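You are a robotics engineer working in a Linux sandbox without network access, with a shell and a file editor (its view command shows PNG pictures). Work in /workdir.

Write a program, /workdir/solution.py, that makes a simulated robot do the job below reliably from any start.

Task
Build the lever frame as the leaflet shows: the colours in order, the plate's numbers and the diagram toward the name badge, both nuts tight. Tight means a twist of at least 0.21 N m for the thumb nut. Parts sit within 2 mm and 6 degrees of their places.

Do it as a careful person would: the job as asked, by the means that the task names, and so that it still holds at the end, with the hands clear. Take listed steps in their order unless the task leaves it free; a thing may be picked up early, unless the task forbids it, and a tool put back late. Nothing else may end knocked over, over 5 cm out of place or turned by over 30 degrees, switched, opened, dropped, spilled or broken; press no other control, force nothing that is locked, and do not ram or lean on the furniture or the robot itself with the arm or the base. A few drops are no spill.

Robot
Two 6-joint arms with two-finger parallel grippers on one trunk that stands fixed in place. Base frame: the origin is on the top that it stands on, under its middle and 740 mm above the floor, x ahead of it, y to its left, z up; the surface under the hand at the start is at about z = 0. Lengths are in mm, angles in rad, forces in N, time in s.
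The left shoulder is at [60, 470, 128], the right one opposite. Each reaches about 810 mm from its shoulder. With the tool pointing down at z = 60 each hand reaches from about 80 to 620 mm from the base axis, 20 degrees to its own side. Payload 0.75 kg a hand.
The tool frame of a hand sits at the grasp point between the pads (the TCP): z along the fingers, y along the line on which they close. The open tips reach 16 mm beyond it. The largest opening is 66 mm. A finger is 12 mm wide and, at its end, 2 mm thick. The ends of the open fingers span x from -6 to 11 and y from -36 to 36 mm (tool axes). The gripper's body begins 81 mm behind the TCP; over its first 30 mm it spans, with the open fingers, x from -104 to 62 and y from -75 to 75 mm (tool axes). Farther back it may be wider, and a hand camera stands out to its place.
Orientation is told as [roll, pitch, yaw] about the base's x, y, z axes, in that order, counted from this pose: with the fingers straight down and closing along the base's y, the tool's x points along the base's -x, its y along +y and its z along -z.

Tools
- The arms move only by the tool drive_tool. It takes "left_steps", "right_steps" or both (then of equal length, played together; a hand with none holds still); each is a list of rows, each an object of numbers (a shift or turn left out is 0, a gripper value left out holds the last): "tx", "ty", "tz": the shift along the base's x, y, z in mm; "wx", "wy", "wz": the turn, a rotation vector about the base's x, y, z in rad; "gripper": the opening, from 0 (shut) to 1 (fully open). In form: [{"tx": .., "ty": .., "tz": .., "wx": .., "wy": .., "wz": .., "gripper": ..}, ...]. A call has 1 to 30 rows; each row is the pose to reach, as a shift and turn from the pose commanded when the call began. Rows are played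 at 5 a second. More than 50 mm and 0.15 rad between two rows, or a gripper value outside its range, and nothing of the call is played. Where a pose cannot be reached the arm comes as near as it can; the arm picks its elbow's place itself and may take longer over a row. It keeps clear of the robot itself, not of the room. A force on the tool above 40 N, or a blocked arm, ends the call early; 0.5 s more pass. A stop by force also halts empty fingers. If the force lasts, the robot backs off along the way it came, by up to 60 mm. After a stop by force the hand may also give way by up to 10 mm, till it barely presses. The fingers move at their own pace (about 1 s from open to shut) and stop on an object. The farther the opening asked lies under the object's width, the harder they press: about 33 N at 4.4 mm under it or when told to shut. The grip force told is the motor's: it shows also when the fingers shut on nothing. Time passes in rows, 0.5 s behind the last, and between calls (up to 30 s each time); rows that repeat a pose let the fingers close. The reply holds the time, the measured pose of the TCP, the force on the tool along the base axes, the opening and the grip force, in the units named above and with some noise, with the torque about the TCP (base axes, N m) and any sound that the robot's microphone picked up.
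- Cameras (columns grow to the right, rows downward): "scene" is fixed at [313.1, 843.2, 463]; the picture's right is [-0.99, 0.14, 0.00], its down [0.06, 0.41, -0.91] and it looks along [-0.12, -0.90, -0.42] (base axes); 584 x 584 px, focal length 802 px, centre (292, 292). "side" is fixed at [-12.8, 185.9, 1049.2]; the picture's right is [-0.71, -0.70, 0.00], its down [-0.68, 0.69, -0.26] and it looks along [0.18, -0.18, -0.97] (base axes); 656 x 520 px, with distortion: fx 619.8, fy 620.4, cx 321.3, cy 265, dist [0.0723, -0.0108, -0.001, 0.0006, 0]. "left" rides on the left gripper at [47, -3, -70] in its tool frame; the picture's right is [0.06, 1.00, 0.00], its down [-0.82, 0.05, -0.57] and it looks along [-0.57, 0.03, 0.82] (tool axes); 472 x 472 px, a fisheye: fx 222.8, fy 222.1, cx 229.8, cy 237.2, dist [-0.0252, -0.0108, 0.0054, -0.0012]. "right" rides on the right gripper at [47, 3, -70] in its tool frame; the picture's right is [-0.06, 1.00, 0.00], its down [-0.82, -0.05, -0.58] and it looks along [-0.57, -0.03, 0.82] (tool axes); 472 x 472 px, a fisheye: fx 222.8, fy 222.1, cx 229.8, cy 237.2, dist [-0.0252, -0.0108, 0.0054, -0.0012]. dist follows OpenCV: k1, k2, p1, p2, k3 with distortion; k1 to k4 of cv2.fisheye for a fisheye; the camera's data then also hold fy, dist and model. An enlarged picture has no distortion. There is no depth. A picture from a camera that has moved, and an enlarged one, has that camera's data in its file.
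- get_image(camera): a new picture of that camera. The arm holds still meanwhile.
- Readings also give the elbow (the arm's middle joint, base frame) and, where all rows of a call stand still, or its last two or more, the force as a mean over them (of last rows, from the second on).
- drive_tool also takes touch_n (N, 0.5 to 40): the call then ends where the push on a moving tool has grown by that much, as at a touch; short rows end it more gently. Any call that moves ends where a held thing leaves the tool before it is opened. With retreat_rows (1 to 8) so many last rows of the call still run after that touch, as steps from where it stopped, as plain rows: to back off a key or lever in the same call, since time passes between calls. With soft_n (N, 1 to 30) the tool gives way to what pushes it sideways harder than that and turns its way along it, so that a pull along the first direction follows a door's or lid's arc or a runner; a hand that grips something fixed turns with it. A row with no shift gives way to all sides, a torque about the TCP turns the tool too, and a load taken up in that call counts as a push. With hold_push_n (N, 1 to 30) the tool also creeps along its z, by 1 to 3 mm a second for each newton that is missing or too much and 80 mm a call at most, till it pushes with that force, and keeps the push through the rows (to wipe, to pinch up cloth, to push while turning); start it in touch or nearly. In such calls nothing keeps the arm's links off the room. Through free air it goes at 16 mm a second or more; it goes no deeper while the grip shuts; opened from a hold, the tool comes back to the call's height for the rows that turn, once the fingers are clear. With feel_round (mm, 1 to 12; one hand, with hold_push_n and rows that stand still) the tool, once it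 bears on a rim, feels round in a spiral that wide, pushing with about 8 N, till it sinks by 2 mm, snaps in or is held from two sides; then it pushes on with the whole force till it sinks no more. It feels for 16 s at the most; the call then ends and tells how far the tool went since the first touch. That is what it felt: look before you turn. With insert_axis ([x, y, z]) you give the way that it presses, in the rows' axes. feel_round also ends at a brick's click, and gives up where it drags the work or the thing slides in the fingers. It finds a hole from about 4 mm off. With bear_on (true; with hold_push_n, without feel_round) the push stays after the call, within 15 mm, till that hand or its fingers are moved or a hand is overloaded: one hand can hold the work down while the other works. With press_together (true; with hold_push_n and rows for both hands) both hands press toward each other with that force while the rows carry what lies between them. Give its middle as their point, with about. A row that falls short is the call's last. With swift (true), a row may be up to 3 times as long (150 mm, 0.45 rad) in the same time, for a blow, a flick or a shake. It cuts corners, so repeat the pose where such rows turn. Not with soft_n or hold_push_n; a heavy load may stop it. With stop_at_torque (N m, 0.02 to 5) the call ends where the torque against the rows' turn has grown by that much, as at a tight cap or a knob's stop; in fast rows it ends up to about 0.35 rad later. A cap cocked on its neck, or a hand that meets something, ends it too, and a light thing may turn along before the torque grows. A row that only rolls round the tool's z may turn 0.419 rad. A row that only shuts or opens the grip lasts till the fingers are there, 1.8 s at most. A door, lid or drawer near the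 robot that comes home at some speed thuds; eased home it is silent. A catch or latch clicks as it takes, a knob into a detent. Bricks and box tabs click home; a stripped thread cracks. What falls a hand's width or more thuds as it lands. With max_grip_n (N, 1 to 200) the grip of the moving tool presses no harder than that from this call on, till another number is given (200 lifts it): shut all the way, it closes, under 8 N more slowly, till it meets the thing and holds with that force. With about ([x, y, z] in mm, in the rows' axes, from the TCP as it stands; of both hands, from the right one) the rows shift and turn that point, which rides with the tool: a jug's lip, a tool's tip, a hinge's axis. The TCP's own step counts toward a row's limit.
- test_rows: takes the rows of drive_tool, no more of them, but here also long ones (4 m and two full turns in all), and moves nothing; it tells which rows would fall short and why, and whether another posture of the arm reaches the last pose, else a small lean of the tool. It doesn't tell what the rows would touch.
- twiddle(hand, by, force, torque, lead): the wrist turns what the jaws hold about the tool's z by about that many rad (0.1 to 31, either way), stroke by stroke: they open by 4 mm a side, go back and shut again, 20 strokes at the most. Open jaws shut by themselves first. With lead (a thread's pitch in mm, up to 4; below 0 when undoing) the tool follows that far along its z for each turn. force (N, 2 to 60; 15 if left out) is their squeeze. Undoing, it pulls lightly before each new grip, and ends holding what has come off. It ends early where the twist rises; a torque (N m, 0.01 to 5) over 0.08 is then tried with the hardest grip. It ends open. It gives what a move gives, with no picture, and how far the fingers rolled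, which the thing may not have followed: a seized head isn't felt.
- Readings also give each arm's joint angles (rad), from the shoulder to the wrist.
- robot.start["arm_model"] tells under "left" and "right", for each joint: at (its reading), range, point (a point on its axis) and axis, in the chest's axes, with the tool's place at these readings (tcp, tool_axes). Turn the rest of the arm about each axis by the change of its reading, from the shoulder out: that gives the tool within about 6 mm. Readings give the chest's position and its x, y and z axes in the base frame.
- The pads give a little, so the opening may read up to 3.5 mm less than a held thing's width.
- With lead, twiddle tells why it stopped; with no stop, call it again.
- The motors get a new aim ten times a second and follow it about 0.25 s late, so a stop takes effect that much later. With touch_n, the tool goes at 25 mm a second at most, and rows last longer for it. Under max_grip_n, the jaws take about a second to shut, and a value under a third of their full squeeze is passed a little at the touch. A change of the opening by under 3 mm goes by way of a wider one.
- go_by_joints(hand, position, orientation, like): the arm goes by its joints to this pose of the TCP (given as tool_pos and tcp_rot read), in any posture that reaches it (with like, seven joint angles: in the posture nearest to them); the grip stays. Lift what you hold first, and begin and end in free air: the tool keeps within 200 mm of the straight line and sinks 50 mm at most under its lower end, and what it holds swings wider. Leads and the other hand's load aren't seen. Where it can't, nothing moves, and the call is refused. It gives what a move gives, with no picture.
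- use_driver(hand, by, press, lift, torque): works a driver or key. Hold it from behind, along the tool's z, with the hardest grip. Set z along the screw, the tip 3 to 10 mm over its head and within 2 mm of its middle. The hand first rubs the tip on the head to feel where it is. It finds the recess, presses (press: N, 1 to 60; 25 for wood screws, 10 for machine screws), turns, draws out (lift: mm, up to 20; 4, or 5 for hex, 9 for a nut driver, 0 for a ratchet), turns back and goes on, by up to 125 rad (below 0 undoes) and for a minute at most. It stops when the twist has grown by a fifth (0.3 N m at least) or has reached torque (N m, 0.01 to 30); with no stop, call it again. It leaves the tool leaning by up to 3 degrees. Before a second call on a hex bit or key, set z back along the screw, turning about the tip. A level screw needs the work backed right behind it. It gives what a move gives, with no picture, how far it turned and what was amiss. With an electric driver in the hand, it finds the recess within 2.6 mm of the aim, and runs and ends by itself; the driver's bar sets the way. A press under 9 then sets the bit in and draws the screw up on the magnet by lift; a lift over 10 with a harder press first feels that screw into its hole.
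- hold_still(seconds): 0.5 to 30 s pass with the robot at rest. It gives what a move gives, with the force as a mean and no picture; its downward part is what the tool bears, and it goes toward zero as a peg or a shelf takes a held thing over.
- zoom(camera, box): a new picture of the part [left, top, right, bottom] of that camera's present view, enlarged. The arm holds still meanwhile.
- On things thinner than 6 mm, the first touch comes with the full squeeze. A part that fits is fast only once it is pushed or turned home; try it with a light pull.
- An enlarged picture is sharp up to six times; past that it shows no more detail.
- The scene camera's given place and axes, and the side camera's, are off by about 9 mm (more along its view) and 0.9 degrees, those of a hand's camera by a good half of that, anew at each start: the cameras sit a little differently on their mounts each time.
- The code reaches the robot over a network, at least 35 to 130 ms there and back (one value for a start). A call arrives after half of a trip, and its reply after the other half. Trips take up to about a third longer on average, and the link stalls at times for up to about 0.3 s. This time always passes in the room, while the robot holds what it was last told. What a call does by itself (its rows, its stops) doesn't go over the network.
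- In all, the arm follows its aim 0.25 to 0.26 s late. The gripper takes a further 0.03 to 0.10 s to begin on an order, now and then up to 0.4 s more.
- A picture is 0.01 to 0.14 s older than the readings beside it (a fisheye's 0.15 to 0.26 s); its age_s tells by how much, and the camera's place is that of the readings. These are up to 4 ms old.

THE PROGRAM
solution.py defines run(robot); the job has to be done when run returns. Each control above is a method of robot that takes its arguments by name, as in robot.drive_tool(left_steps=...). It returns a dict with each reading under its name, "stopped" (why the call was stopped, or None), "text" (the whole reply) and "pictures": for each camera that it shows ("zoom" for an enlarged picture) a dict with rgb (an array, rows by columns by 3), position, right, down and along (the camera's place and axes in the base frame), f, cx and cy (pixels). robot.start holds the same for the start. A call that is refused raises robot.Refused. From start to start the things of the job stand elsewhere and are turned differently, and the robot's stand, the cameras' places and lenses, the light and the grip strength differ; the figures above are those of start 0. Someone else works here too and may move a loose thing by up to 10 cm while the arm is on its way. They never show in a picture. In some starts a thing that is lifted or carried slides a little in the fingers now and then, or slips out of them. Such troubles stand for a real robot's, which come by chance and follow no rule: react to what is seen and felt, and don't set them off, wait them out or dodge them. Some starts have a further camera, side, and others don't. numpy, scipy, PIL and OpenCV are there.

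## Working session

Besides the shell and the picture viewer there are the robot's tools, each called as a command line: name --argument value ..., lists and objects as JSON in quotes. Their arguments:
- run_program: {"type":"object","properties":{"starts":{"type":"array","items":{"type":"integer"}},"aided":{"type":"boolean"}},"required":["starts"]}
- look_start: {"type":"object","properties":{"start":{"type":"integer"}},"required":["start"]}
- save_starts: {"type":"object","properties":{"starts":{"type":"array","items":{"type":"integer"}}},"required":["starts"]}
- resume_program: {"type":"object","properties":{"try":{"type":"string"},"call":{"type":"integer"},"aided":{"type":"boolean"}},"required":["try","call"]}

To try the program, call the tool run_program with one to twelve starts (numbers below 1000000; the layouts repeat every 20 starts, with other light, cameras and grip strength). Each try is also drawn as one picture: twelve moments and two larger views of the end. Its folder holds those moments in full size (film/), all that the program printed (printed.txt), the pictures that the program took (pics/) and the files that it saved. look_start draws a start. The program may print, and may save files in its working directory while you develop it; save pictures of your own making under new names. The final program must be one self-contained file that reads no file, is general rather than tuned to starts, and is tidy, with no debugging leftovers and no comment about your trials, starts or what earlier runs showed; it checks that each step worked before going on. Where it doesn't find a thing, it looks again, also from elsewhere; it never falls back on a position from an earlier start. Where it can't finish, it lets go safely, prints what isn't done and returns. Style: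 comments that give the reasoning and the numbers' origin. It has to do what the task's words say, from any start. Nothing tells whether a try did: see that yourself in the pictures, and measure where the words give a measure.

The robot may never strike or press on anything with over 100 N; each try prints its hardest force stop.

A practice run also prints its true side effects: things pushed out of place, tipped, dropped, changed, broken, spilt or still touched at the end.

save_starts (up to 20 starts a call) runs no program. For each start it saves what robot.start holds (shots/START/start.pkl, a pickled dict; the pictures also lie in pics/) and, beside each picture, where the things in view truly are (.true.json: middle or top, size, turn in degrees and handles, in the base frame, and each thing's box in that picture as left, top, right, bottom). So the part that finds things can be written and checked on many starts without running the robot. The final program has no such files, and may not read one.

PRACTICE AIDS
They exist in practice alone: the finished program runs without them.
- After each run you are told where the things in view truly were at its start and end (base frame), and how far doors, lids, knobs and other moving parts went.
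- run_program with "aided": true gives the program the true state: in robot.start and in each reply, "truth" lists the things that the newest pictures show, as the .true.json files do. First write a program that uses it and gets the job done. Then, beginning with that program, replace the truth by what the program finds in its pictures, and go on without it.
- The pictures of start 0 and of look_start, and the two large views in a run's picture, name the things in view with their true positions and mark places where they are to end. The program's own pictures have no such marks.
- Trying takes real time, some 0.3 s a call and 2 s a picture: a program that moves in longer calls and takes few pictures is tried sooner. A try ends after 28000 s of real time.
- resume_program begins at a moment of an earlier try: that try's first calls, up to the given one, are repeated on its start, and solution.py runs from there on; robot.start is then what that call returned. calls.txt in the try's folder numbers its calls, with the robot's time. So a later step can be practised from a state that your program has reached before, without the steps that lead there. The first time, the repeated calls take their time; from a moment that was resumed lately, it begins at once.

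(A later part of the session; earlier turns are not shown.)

```bash
cd /workdir && ls && wc -l src/*.py
```

```text
b1.py
b2.py
b3.py
b4.py
b5.py
base_fit.pkl
build.py
bundle.py
dev.py
ed.py
fitbase.py
fitbase2.py
fitfing.py
fitkin.py
fitlever.py
lev2.pkl
lev2.py
lg.sh
lib0.py
mock.py
mocks.sh
mont.py
obs0.5.pkl
obs0.pkl
pics
poses_v.pkl
runs
shots
solution.py
src
src_old1
src_old2
src_old3
src_old4
start0
starts.txt
t1.py
t10.py
t11.py
t12.py
t13.py
t14.py
t15.py
t2.py
t20.py
t21.py
t22.py
t23.py
t24.py
t3.py
t30.py
t31.py
t32.py
t33.py
t34.py
t35.py
t36.py
t4.py
t5.py
t6.py
t7.py
t8.py
t9.py
t_paint.py
ta.py
v
vis0.py
     2 src/dev_a.py
     2 src/dev_b.py
    43 src/dev_c.py
    29 src/dev_close.py
    37 src/dev_lever.py
    14 src/dev_settle.py
    11 src/dev_small.py
    18 src/dev_survey.py
   113 src/hooks.py
   366 src/p1_geom.py
   225 src/p2_vision.py
   302 src/p3_arm.py
   129 src/p4_bench.py
   358 src/p5_watch.py
   236 src/p6_handle.py
   286 src/p7_steps.py
  2171 total
```

```bash
cd /workdir && cat src/p1_geom.py
```

```text
import functools
import itertools

import cv2
import numpy as np
from scipy.linalg import eigvalsh
from scipy.optimize import least_squares
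from scipy.sparse.csgraph import dijkstra

# ----------------------------------------------------------------------------------------------
# Poses (4 x 4 matrices, mm)
# ----------------------------------------------------------------------------------------------


def unit(v):
    return v / np.linalg.norm(v, axis=-1, keepdims=True)


def pose(shift=(0, 0, 0), turn=(0, 0, 0)):
    """A turn (rotation vector) followed by a shift."""
    m = np.eye(4)
    m[:3, :3] = cv2.Rodrigues(np.array(turn, float))[0]
    m[:3, 3] = shift
    return m


def standing(x, y, z, yaw=0.0):
    return pose((x, y, z), (0, 0, yaw))


def inverse(m):
    out = np.eye(4)
    out[:3, :3] = m[:3, :3].T
    out[:3, 3] = -m[:3, :3].T @ m[:3, 3]
    return out


def apply(m, points):
    return np.asarray(points, float) @ m[:3, :3].T + m[:3, 3]


def turn_of(m):
    r = m[:3, :3]
    axis = np.array([r[2, 1] - r[1, 2], r[0, 2] - r[2, 0], r[1, 0] - r[0, 1]]) / 2
    sine, cosine = np.linalg.norm(axis), (np.trace(r) - 1) / 2
    if cosine < -0.99:
        return cv2.Rodrigues(np.ascontiguousarray(r))[0].ravel()
    return axis * np.arctan2(sine, cosine) / sine if sine > 1e-12 else axis


def difference(a, b):
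    """The shift and the turn, in outer axes, that lead from pose b to pose a."""
    return np.r_[a[:3, 3] - b[:3, 3], turn_of(a @ inverse(b))]


def moved(m, step):
    """The inverse of difference: pose m shifted, and turned about its own origin."""
    out = pose(turn=step[3:]) @ m
    out[:3, 3] = m[:3, 3] + step[:3]
    return out


def raised(m, height):
    return pose((0, 0, height)) @ m


def yaw_of(m):
    return np.arctan2(m[1, 0], m[0, 0])


def tilt_of(m):
    return np.arccos(np.clip(m[2, 2], -1, 1))


def wrap(angle, period=2 * np.pi):
    return (angle + period / 2) % period - period / 2


def from_axes(x, y, z, origin):
    u, _, v = np.linalg.svd(np.array([x, y, z], float).T)
    m = pose(origin)
    m[:3, :3] = u @ v
    return m


# ----------------------------------------------------------------------------------------------
# Shapes: the edges that a camera sees of a thing, and the solids that hide what lies behind it
# ----------------------------------------------------------------------------------------------

class Shape:
    def __init__(self, spacing):
        self.spacing = spacing                 # mm between two samples on an edge
        self.points = np.zeros((0, 3))
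        self.tangents = np.zeros((0, 3))
        self.tubes = []                        # round bodies, whose outline depends on the view
        self.solids = np.zeros((0, 6, 4))      # six planes each; inside, n . p + d < 0
        self.hull = np.zeros((0, 3))           # points on the solids' edges, to measure clearance

    def add(self, points, tangents):
        self.points = np.vstack([self.points, points])
        self.tangents = np.vstack([self.tangents, tangents])

    def edge(self, a, b, sparse=1):
        a, b = np.array(a, float), np.array(b, float)
        length = np.linalg.norm(b - a)
        n = max(1, round(length / self.spacing / sparse))
        end = min(0.2, 1.0 / length)           # corners are blurred, so samples keep off them
        t = end + (1 - 2 * end) * (np.arange(n) + 0.5) / n
        self.add(a + t[:, None] * (b - a), np.tile((b - a) / length, (n, 1)))

    def rectangle(self, x, y, z, sparse=1):
        for i in (0, 1):
            self.edge((x[0], y[i], z), (x[1], y[i], z), sparse)
            self.edge((x[i], y[0], z), (x[i], y[1], z), sparse)

    def front(self, x, y, z):
        """An upright rectangle that faces along y."""
        self.posts(x, [y], z)
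        for height in z:
            self.edge((x[0], y, height), (x[1], y, height))

    def posts(self, x, y, z):
        for a in x:
            for b in y:
                self.edge((a, b, z[0]), (a, b, z[1]))

    def solid(self, x, y, z, x_top=None, y_top=None):
        """A box, or a tapering one if its far end spans x_top and y_top."""
        planes = [(0, 0, -1, z[0]), (0, 0, 1, -z[1])]
        for axis, low, high in ((0, x, x_top or x), (1, y, y_top or y)):
            for i, sign in ((0, -1), (1, 1)):
                slope = (high[i] - low[i]) / (z[1] - z[0])
                plane = np.array([0, 0, -slope, slope * z[0] - low[i]])
                plane[axis] = 1
                planes.append(sign * plane / np.hypot(1, slope))
        self.solids = np.concatenate([self.solids, [planes]])
        ends = ((x, y, z[0]), (x_top or x, y_top or y, z[1]))
        ends = np.array([[(u[i], v[j], w) for i, j in ((0, 0), (0, 1), (1, 1), (1, 0))] for u, v, w in ends])
        for a, b in zip(np.vstack([*ends, ends[0]]), np.vstack([*np.roll(ends, 1, 1), ends[1]])):
            self.hull = np.vstack([self.hull, np.linspace(a, b, 2 + int(np.linalg.norm(b - a) / 15))])
        self.hull = np.unique(self.hull.round(3), axis=0)

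    def box(self, x, y, z, foot=True, sparse=1):
        self.rectangle(x, y, z[1], sparse)
        self.posts(x, y, z)
        if foot:
            self.rectangle(x, y, z[0], sparse)
        self.solid(x, y, z)

    def ring(self, x, y, z, radius):
        n = max(12, round(2 * np.pi * radius / self.spacing))
        a = np.arange(n) * 2 * np.pi / n
        out = np.c_[np.cos(a), np.sin(a), 0 * a]
        self.add([x, y, z] + radius * out, np.c_[-out[:, 1], out[:, 0], 0 * a])

    def round_solid(self, x, y, z, radius):
        """Squares with their corners on the circle stand in for a cylinder."""
        for a in np.arange(4) * np.pi / 8:
            square = Shape(1)
            side = (-0.707 * radius, 0.707 * radius)
            square.solid(side, side, z)
            self.solids = np.concatenate([self.solids, square.solids_at(standing(x, y, 0, a))])
            self.hull = np.vstack([self.hull, apply(standing(x, y, 0, a), square.hull)])

    def tube(self, x, y, z, radius, radius_top=None):
        self.tubes.append((x, y, z, (radius, radius_top or radius)))

    def solids_at(self, place):
        return self.solids @ inverse(place)

    def samples(self, eye):
        """Points on the edges and the edges' directions, for an eye at this place."""
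        points, tangents = [self.points], [self.tangents]
        for x, y, z, radii in self.tubes:
            # The outline lies where planes through the eye touch; seen end-on, a tube has none.
            taper = (radii[1] - radii[0]) / (z[1] - z[0])
            cosine = (radii[0] + taper * (eye[2] - z[0])) / max(np.hypot(eye[0] - x, eye[1] - y), 1e-6)
            aside = np.arccos(cosine) if abs(cosine) < 0.77 else np.nan
            n = max(2, round((z[1] - z[0]) / self.spacing))
            for a in np.arctan2(eye[1] - y, eye[0] - x) + np.array([-aside, aside]):
                low, high = np.c_[x + np.cos(a) * np.array(radii), y + np.sin(a) * np.array(radii), z]
                points.append(low + (np.arange(n)[:, None] + 0.5) / n * (high - low))
                tangents.append(np.tile(unit(high - low), (n, 1)))
        return np.vstack(points), np.vstack(tangents)


def hidden(eye, points, solids):
    """Which points lie behind a solid. Solids shrink by 0.15 mm so as not to hide their own edges."""
    if not len(solids):
        return np.zeros(len(points), bool)
    start = (solids[..., :3] @ eye + solids[..., 3] + 0.15)[..., None]
    rate = solids[..., :3] @ (points - eye).T
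    t = -start / np.where(np.abs(rate) < 1e-9, 1e-9, rate)
    enters = np.where(rate < 0, t, 0).max(1)
    leaves = np.where(rate >= 0, t, 1).min(1)
    return (enters < leaves).any(0)


def clearance(shape, place, other, other_place):
    """The gap between two shapes; below zero they cut into each other."""
    between = inverse(other_place) @ place
    gaps = []
    for points, body in ((apply(between, shape.hull), other), (apply(inverse(between), other.hull), shape)):
        # Only the points nearest to the box round the body can matter.
        out = np.maximum(body.hull.min(0) - points, points - body.hull.max(0)).max(1)
        near = points[out < 30]
        if not len(near):
            gaps.append(out.min())
        else:
            beyond = body.solids[..., :3] @ near.T + body.solids[..., 3:]
            gaps.append((np.linalg.norm(beyond.clip(0), axis=1) + beyond.max(1).clip(max=0)).min())
    return min(gaps)


def span(half, middle=0.0):
    return (middle - half, middle + half)


# The kit, measured in enlarged pictures. Every part has its origin under its middle, x along the
# row of levers (from number 1 to number 6), y away from the name badge and z up.
SLAB_TOP, GRID_TOP, GROOVE_TOP, STUD_TOP = 18.0, 30.0, 32.0, 72.0
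ROW_Y, GROOVE_Y, STUD_X = -18.0, 44.0, 122.0
SOCKET_X = [30.0 * (i - 2.5) for i in range(6)]
BLOCK_TOP, STEM_TOP, LEVER_TOP = 34.4, 92.5, 121.0
PILLAR_TOP, PLATE_TOP, NUT_TOP, DIAGRAM_TOP = 34.5, 5.0, 14.0, 108.0
BOARD_TOP, PLATE_REST = 6.0, 18.0


def base_shape():
    s = Shape(5)
    # The slab's edges are rounded, which takes 0.5 mm off its outline.
    s.box(span(144.4), span(59.5), (0, SLAB_TOP - 0.4), foot=False, sparse=2)
    s.rectangle(span(144.9), span(60), 0.3, sparse=2)
    x, y, inner, z = span(94), span(28, ROW_Y), span(22.3, ROW_Y), (SLAB_TOP - 1, GRID_TOP)
    s.rectangle(x, y, GRID_TOP)
    s.rectangle(x, y, SLAB_TOP, sparse=2)
    s.solid(x, (y[0], inner[0]), z)
    s.solid(x, (inner[1], y[1]), z)
    bars = [x[0]]
    for middle in SOCKET_X:
        s.rectangle(span(9.33, middle), inner, GRID_TOP)
        bars += span(9.33, middle)
    for bar in zip(bars[::2], bars[1::2] + [x[1]]):
        s.solid(bar, y, z)
    x, y, z = span(87.9), span(12, GROOVE_Y), (SLAB_TOP - 1, GROOVE_TOP)
    inner_x, inner_y = span(80.4), span(6.4, GROOVE_Y)
    s.rectangle(x, y, GROOVE_TOP, sparse=1.5)
    s.rectangle(inner_x, inner_y, GROOVE_TOP)
    s.solid(x, (y[0], inner_y[0]), z)
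    s.solid(x, (inner_y[1], y[1]), z)
    s.solid((x[0], inner_x[0]), y, z)
    s.solid((inner_x[1], x[1]), y, z)
    for x in (-STUD_X, STUD_X):
        s.tube(x, ROW_Y, (SLAB_TOP + 6, STUD_TOP - 2), 3.95)
        s.ring(x, ROW_Y, STUD_TOP - 0.1, 2.96)
        s.round_solid(x, ROW_Y, (SLAB_TOP, STUD_TOP - 1.5), 3.95)
    return s


def lever_shape():
    """Block, stem and round handle; a brass tag on the front and the catch behind tell its way round."""
    s = Shape(2)
    s.box(span(8.9), span(21.85), (0.5, BLOCK_TOP))
    for x, low, high, z in ((2.98, (-8.3, 4.15), (-6.7, 2.3), (BLOCK_TOP, STEM_TOP)),
                            (2.04, (3.2, 5.1), (6.5, 8.4), (84, 111.6))):
        for side, i in itertools.product(span(x), (0, 1)):
            s.edge((side, low[i], z[0]), (side, high[i], z[1]), sparse=1.7)
        s.rectangle(span(x), high, z[1])
        s.solid(span(x), low, z, y_top=high)
    s.front(span(2.9), -7.8, (70.1, 84.6))
    s.tube(0, -2.07, (95, 116), 2.63, 3.5)
    s.ring(0, -2.07, LEVER_TOP - 0.2, 2.1)
    s.solid(span(2.3), span(2.3, -2.07), (STEM_TOP, LEVER_TOP - 0.2))
    return s


def pillar_shape():
    s = Shape(1.5)
    s.ring(0, 0, PILLAR_TOP - 0.3, 8.9)
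    s.ring(0, 0, PILLAR_TOP - 0.3, 4.65)
    s.ring(0, 0, 0.3, 8.95)
    s.tube(0, 0, (2, PILLAR_TOP - 2), 8.95)
    s.round_solid(0, 0, (0.3, PILLAR_TOP - 0.3), 8.9)
    return s


def plate_shape():
    s = Shape(4)
    s.box(span(135.85), span(24.8), (0, PLATE_TOP), sparse=2)
    for x in SOCKET_X:
        s.rectangle(span(5.15, x), span(11.95), PLATE_TOP)
    for x in (-STUD_X, STUD_X):
        s.ring(x, 0, PLATE_TOP, 4.75)
    s.rectangle(span(95), (-24, -14), PLATE_TOP + 0.5, sparse=2)        # the strip of numbers
    return s


def nut_shape():
    """Twelve flats, 29 mm across, two of them facing along y; under them is a narrow collar."""
    s = Shape(2)
    for a in (np.arange(12) + 0.5) * np.pi / 6:
        for z in (4.5, NUT_TOP - 0.3):
            s.edge(*[(15 * np.cos(b), 15 * np.sin(b), z) for b in (a, a + np.pi / 6)])
    for z, radius in ((NUT_TOP - 0.3, 4.35), (0.3, 4.35), (0.3, 7.9)):
        s.ring(0, 0, z, radius)
    for z, radius in (((4.5, NUT_TOP - 0.3), 14.6), ((0.3, 4.5), 7.9)):
        s.tube(0, 0, z, radius)
        s.round_solid(0, 0, z, radius)
    return s


def diagram_shape():
    """A thin panel on a thicker foot, with a light card on its face."""
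    s = Shape(5)
    s.box(span(79.2), span(2.45), (16, DIAGRAM_TOP), foot=False)
    s.box(span(79.9), span(5.9), (0, 16), sparse=2)
    s.front(span(75), -2.5, (18.6, 104))
    return s


def leaflet_shape():
    """In the robot's axes: it leans back behind the work, and is only ever in the way."""
    s = Shape(5)
    s.solid((390, 600), (-180, 280), (0, 266), x_top=(582, 600))
    return s


def column_shape():
    """The robot's own trunk, which it keeps its hands off, but not what they hold."""
    s = Shape(5)
    s.solid(span(50), span(50), (0, 400))
    return s


def fingers_shape(gap):
    """In tool axes. The tips are 10 mm wide, lie 3.7 mm toward the camera and meet first."""
    s = Shape(1.2)
    for sign in (-1, 1):
        def y(out):
            return sign * (gap / 2 + out)
        s.edge((8.8, y(0), 16), (-1.4, y(0), 16))
        s.edge((8.8, y(1.2), 16), (15.5, y(11.5), -14), sparse=1.3)
        s.edge((-1.4, y(0), 16), (-15.7, y(3.9), -24), sparse=1.8)
        # The solids are a little larger than the fingers, whose blurred rim misleads as well.
        s.solid((-22, 21), sorted((y(4), y(22))), (-34, 17), (-2, 9.4), sorted((y(-0.6), y(1.8))))
        s.solid((-32, 27), sorted((y(4), y(34))), (-90, -30))
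    s.solid((-42, 28), span(80), (-120, -80))
    return s


@functools.cache
def hand_shape(gap):
    """The whole hand, as the fixed cameras show it: fingers, rail, fisheye and a second camera."""
    s = fingers_shape(gap)
    s.solid((30, 66), span(14), (-92, -62))
    s.solid((-108, -30), span(27), (-140, -93))
    s.solid(span(35), span(35), (-200, -120))
    return s


BASE, LEVER, PILLAR = base_shape(), lever_shape(), pillar_shape()
PLATE, NUT, DIAGRAM = plate_shape(), nut_shape(), diagram_shape()
LEAFLET, COLUMN = leaflet_shape(), column_shape()
ROUND_SHAPES = (PILLAR, NUT)
NOTHING = np.zeros((0, 6, 4))
```

```bash
cd /workdir && cat src/p2_vision.py
```

```text
# ----------------------------------------------------------------------------------------------
# Seeing: a shape is laid over a picture and moved till its edges lie on the picture's edges
# ----------------------------------------------------------------------------------------------

DIRECTIONS = 8          # edges are sorted by their direction, in steps of 22.5 degrees
FAINTEST_EDGE = 5.0     # grey levels per pixel; the cameras' grain stays under it once smoothed


def lens_pixels(lens, points):
    """Column and row of points given in camera axes."""
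    centre = np.array([lens["cx"], lens["cy"]])
    if lens.get("model") != "fisheye":
        return points[..., :2] / np.maximum(points[..., 2:], 1e-3) * lens["f"] + centre
    out = np.linalg.norm(points[..., :2], axis=-1, keepdims=True)
    angle = np.arctan2(out, points[..., 2:])
    bent = angle * (1 + sum(k * angle ** (2 * i + 2) for i, k in enumerate(lens["dist"])))
    return points[..., :2] * bent / np.maximum(out, 1e-9) * [lens["f"], lens["fy"]] + centre


class View:
    """One picture, the camera's pose, and the solids (the fingers) that are in its way."""

    def __init__(self, picture, camera, blockers=NOTHING):
        self.lens, self.camera, self.blockers = picture, camera, blockers
        self.image = cv2.GaussianBlur(picture["rgb"].astype(np.float32), (0, 0), 0.7)
        self.size = np.array(self.image.shape[1::-1])
        self.distances = None

    def pixels(self, points):
        return lens_pixels(self.lens, apply(inverse(self.camera), points))

    def shows(self, points, pixels):
        inside = ((pixels > 4) & (pixels < self.size - 5)).all(-1)
        if self.lens.get("model") == "fisheye":
            inside &= np.linalg.norm(pixels - self.size / 2, axis=-1) < self.size[0] / 2 - 10
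        return inside & ((points - self.camera[:3, 3]) @ self.camera[:3, 2] > 5)

    def colours(self, pixels):
        where = pixels.astype(np.float32).reshape(-1, *pixels.shape[-2:])
        found = cv2.remap(self.image, where, None, cv2.INTER_CUBIC, borderMode=cv2.BORDER_REPLICATE)
        return found.reshape(*pixels.shape[:-1], 3)

    def edge_distance(self, pixels, normals):
        """How far each pixel lies from the nearest edge that runs the same way."""
        if self.distances is None:
            gx = cv2.Sobel(self.image, cv2.CV_32F, 1, 0)
            gy = cv2.Sobel(self.image, cv2.CV_32F, 0, 1)
            channel = (gx ** 2 + gy ** 2).argmax(2)[..., None]
            gx, gy = (np.take_along_axis(g, channel, 2)[..., 0] for g in (gx, gy))
            edges = cv2.Canny(gx.astype(np.int16), gy.astype(np.int16), 5 * FAINTEST_EDGE,
                              8 * FAINTEST_EDGE, L2gradient=True) > 0
            angle, step = np.arctan2(gy, gx), np.pi / DIRECTIONS
            self.distances = np.array([cv2.distanceTransform(
                np.uint8(~(edges & (np.abs(wrap(angle - i * step, np.pi)) < 0.9 * step))),
                cv2.DIST_L2, 3) for i in range(DIRECTIONS)])
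        sort = np.round(np.arctan2(normals[:, 1], normals[:, 0]) / np.pi * DIRECTIONS).astype(int)
        at = np.clip(pixels + 0.5, 0, self.size - 1).astype(int)
        return self.distances[sort % DIRECTIONS, at[..., 1], at[..., 0]]

    def edge_offsets(self, pixels, normals, reach):
        """For each pixel, the signed way along its normal to the likeliest edge (NaN: none)."""
        way = np.arange(-reach - 1, reach + 1.01, 0.5)
        line = pixels[:, None] + way[:, None] * normals[:, None]
        side = 1.5 * normals[:, None, ::-1] * [1, -1]
        profile = (self.colours(line - side) + self.colours(line) + self.colours(line + side)) / 3
        slope = np.linalg.norm(profile[:, 2:] - profile[:, :-2], axis=2)
        before, here, after, way = slope[:, :-2], slope[:, 1:-1], slope[:, 2:], way[2:-2]
        peak = (here >= before) & (here > after) & (here > FAINTEST_EDGE)
        worth = np.where(peak, np.sqrt(here) * np.exp(-(way / reach) ** 2), 0)
        best = np.arange(len(pixels)), worth.argmax(1)
        bend = np.minimum(before[best] - 2 * here[best] + after[best], -1e-6)
        offsets = way[best[1]] + 0.25 * (before[best] - after[best]) / bend
        return np.where(worth[best] > 0, offsets, np.nan)


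class Outline:
    """The visible edge samples of a shape in one view, and how they move with the shape."""

    def __init__(self, view, shape, place, blockers, pivot=(0, 0, 0), chosen=None):
        points, tangents = shape.samples(apply(inverse(place), view.camera[:3, 3]))
        if chosen is None:
            chosen = np.flatnonzero(np.isfinite(points[:, 0]))
            world = apply(place, points[chosen])
            shown = view.shows(world, view.pixels(world))
            solids = np.concatenate([shape.solids_at(place), blockers, view.blockers])
            chosen = chosen[shown][~hidden(view.camera[:3, 3], world[shown], solids)]
        self.chosen = chosen = chosen[np.isfinite(points[chosen, 0])]
        points, tangents = points[chosen], tangents[chosen]
        nudged = points + 0.1 * np.vstack([np.zeros(3), np.eye(3)])[:, None]
        pixels = view.pixels(apply(place, nudged))
        self.pixels = pixels[0]
        shift = np.moveaxis(pixels[1:] - pixels[0], 0, 2) / 0.1        # pixels per mm, n x 2 x 3
        self.motion = np.concatenate([shift, np.cross((points - pivot)[:, None], shift)], 2)
        along = np.einsum("nij,nj->ni", shift, tangents)
        length = np.maximum(np.linalg.norm(along, axis=1), 1e-9)
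        self.normals = along[:, ::-1] * [1, -1] / length[:, None]
        # An edge seen end-on piles its samples on a few pixels; they count for that much less.
        self.weights = np.minimum(length / np.linalg.norm(shift, axis=(1, 2)) * 1.41, 1) ** 2

    def misfit(self, view, steps, cap, most=120):
        """Mean distance from the picture's edges (0 to 1) after each of these steps."""
        some = slice(None, None, len(self.pixels) // most + 1)
        pixels = self.pixels[some] + np.einsum("nij,kj->kni", self.motion[some], steps, optimize=True)
        far = np.minimum(view.edge_distance(pixels, self.normals[some]), cap) / cap
        return far @ self.weights[some] / self.weights[some].sum()


class Fit:
    def __init__(self, place, shown=0.0, count=0.0, weakest=0.0, information=None):
        self.pose = place
        self.shown = shown              # how many samples of the outline are in sight
        self.count = count              # how many of them lie on edges of the picture
        self.support = count / max(shown, 1)
        self.score = 2 * count - shown  # hits less misses
        self.weakest = weakest          # that share, among the edges that run the worst way
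        self.information = information  # inverse covariance of shift and turn, in the part's axes


def stepped(place, step, pivot):
    """place, shifted along its own axes and turned about its own point pivot."""
    return place @ pose(np.add(pivot, step[:3]), step[3:]) @ pose(np.negative(pivot))


def refine(views, shape, guess, spread, blockers, pivot, step, reaches):
    """Gauss-Newton on the edges' offsets, looking less and less far for each sample's edge."""
    chosen = [None] * len(views)
    for k, reach in enumerate(reaches):
        place = stepped(guess, step, pivot)
        outlines = [Outline(view, shape, place, blockers, pivot, None if k % 3 == 0 else seen)
                    for view, seen in zip(views, chosen)]
        chosen = [outline.chosen for outline in outlines]
        used = [(v, o) for v, o in zip(views, outlines) if len(o.pixels)]
        if sum(o.weights.sum() for o in outlines) < 8:
            return Fit(guess), step
        offsets = np.concatenate([v.edge_offsets(o.pixels, o.normals, reach) for v, o in used])
        rates = np.vstack([np.einsum("ni,nij->nj", o.normals, o.motion) for _, o in used])
        shares = np.concatenate([o.weights for _, o in used])
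        found = np.isfinite(offsets)
        offsets = np.where(found, offsets, 0)
        # Neighbouring samples err alike, so all of them together count as 40, each good to 0.4 px.
        trust = min(1, 40 / shares.sum()) / max(0.4, reach / 5) ** 2
        change = np.zeros(6)
        for _ in range(4):
            left = offsets - rates @ change
            weights = trust * shares * found / (1 + (left / (0.25 * reach)) ** 2)
            information = rates.T * weights @ rates
            change = np.linalg.solve(information + np.diag(spread ** -2),
                                     rates.T @ (weights * offsets) - step / spread ** 2)
        step = step + change
    hits = shares * found * np.exp(-((offsets - rates @ change) / 1.2) ** 2)
    normals = np.vstack([o.normals for _, o in used])
    weakest = eigvalsh(normals.T * hits @ normals, normals.T * shares @ normals + 1e-6 * np.eye(2))[0]
    return Fit(stepped(guess, step, pivot), shares.sum(), hits.sum(), weakest, information), step


def fit(views, shape, guess, spread, blockers=NOTHING, pivot=(0, 0, 0), starts=4):
    """The shape's pose near guess. spread: how far off guess may be (mm and rad, its own axes)."""
    spread = np.array(spread, float)
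    outlines = [(v, Outline(v, shape, guess, blockers, pivot)) for v in views]
    outlines = [(v, o) for v, o in outlines if o.weights.sum() >= 4]
    if not outlines:
        return Fit(guess)
    motion = np.concatenate([o.motion for _, o in outlines])
    apart = np.einsum("nij,nik->jk", motion, motion) / len(motion)    # mean square pixels a step

    def misfit(steps, cap):
        unlikely = 0.004 * ((steps / spread) ** 2).sum(1)
        return np.mean([o.misfit(v, steps, cap) for v, o in outlines], 0) + unlikely

    # Parallel edges make for many false fits: try poses at random, and follow the best few.
    chance = np.random.default_rng(0)
    steps = np.vstack([np.zeros(6), chance.normal(size=(1500, 6)) * spread * 1.2])
    cap = np.clip(np.sqrt(np.diag(apart) @ spread ** 2) / 2, 3, 8)
    for scale in (0.35, 0.15):
        best = steps[np.argsort(misfit(steps, cap))[:30]]
        steps = np.vstack([best, np.repeat(best, 25, 0) + chance.normal(size=(750, 6)) * spread * scale])
        cap = max(3, cap * 0.7)
    steps, fits = steps[np.argsort(misfit(steps, cap))[:300]], []
    while len(steps) and len(fits) < starts:
        found, step = refine(views, shape, guess, spread, blockers, pivot, steps[0],
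                             (5, 4, 3, 2.5, 2, 2))
        fits.append((found.support - 0.002 * ((step / spread) ** 2).sum(), found))
        for tried in (steps[0], step):
            steps = steps[np.einsum("kj,jl,kl->k", steps - tried, apart, steps - tried) > 2.0 ** 2]
    return max(fits, key=lambda pair: pair[0])[1]


def apart(a, b, shape, by=4):
    """Whether a shape at these two poses is more than one sighting of the same thing."""
    if shape in ROUND_SHAPES:                   # their yaw makes no difference
        a, b = (apply(m, [(0, 0, 0), (0, 0, shape.hull[:, 2].max())]) for m in (a, b))
        return np.abs(a.mean(0) - b.mean(0)).max() > by or abs(unit(a[1] - a[0]) @ unit(b[1] - b[0])) < 0.95
    step = difference(a, b)
    return np.linalg.norm(step[:3]) > by or np.linalg.norm(step[3:]) > by / 27


def search(view, shape, rests, middle, half, yaws, blockers=NOTHING, most=8, possible=None):
    """Likely poses of the shape anywhere in a square of the table, best first.

    rests: its poses on the spot (how it lies, how high) before it is turned by one of yaws."""
    tile = 50.0                                 # over this width a shape's look hardly changes
    scale = np.linalg.norm(view.camera[:3, 3] - [*middle, 0]) / view.lens["f"]      # mm a pixel
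    ticks = np.arange(-tile / 2, tile / 2, max(2.0 * scale, 1.2))
    grid = np.array([(x, y, 0) for x in ticks for y in ticks])
    count = int(np.ceil(2 * half / tile))
    found = []
    for index in np.ndindex(count, count):
        spot = middle + (np.array(index) - (count - 1) / 2) * tile
        for yaw in yaws:
            for rest in rests:
                if shape in ROUND_SHAPES and abs(rest[2, 2]) > 0.9 and yaw > yaws[0] + 0.4:
                    continue                    # its look repeats every 30 degrees
                place = standing(*spot, 0, yaw) @ rest
                outline = Outline(view, shape, place, blockers)
                if outline.weights.sum() < 0.15 * len(shape.points):
                    continue
                misfit = outline.misfit(view, np.c_[grid @ place[:3, :3], 0 * grid], 4, most=90)
                found.append((misfit.min(), pose(grid[misfit.argmin()]) @ place))
    poses = []
    for _, place in sorted(found, key=lambda pair: pair[0]):
        if len(poses) < most and all(apart(place, other, shape, 8) for other in poses):
            if possible is None or possible(place):
                poses.append(place)
    return poses
```

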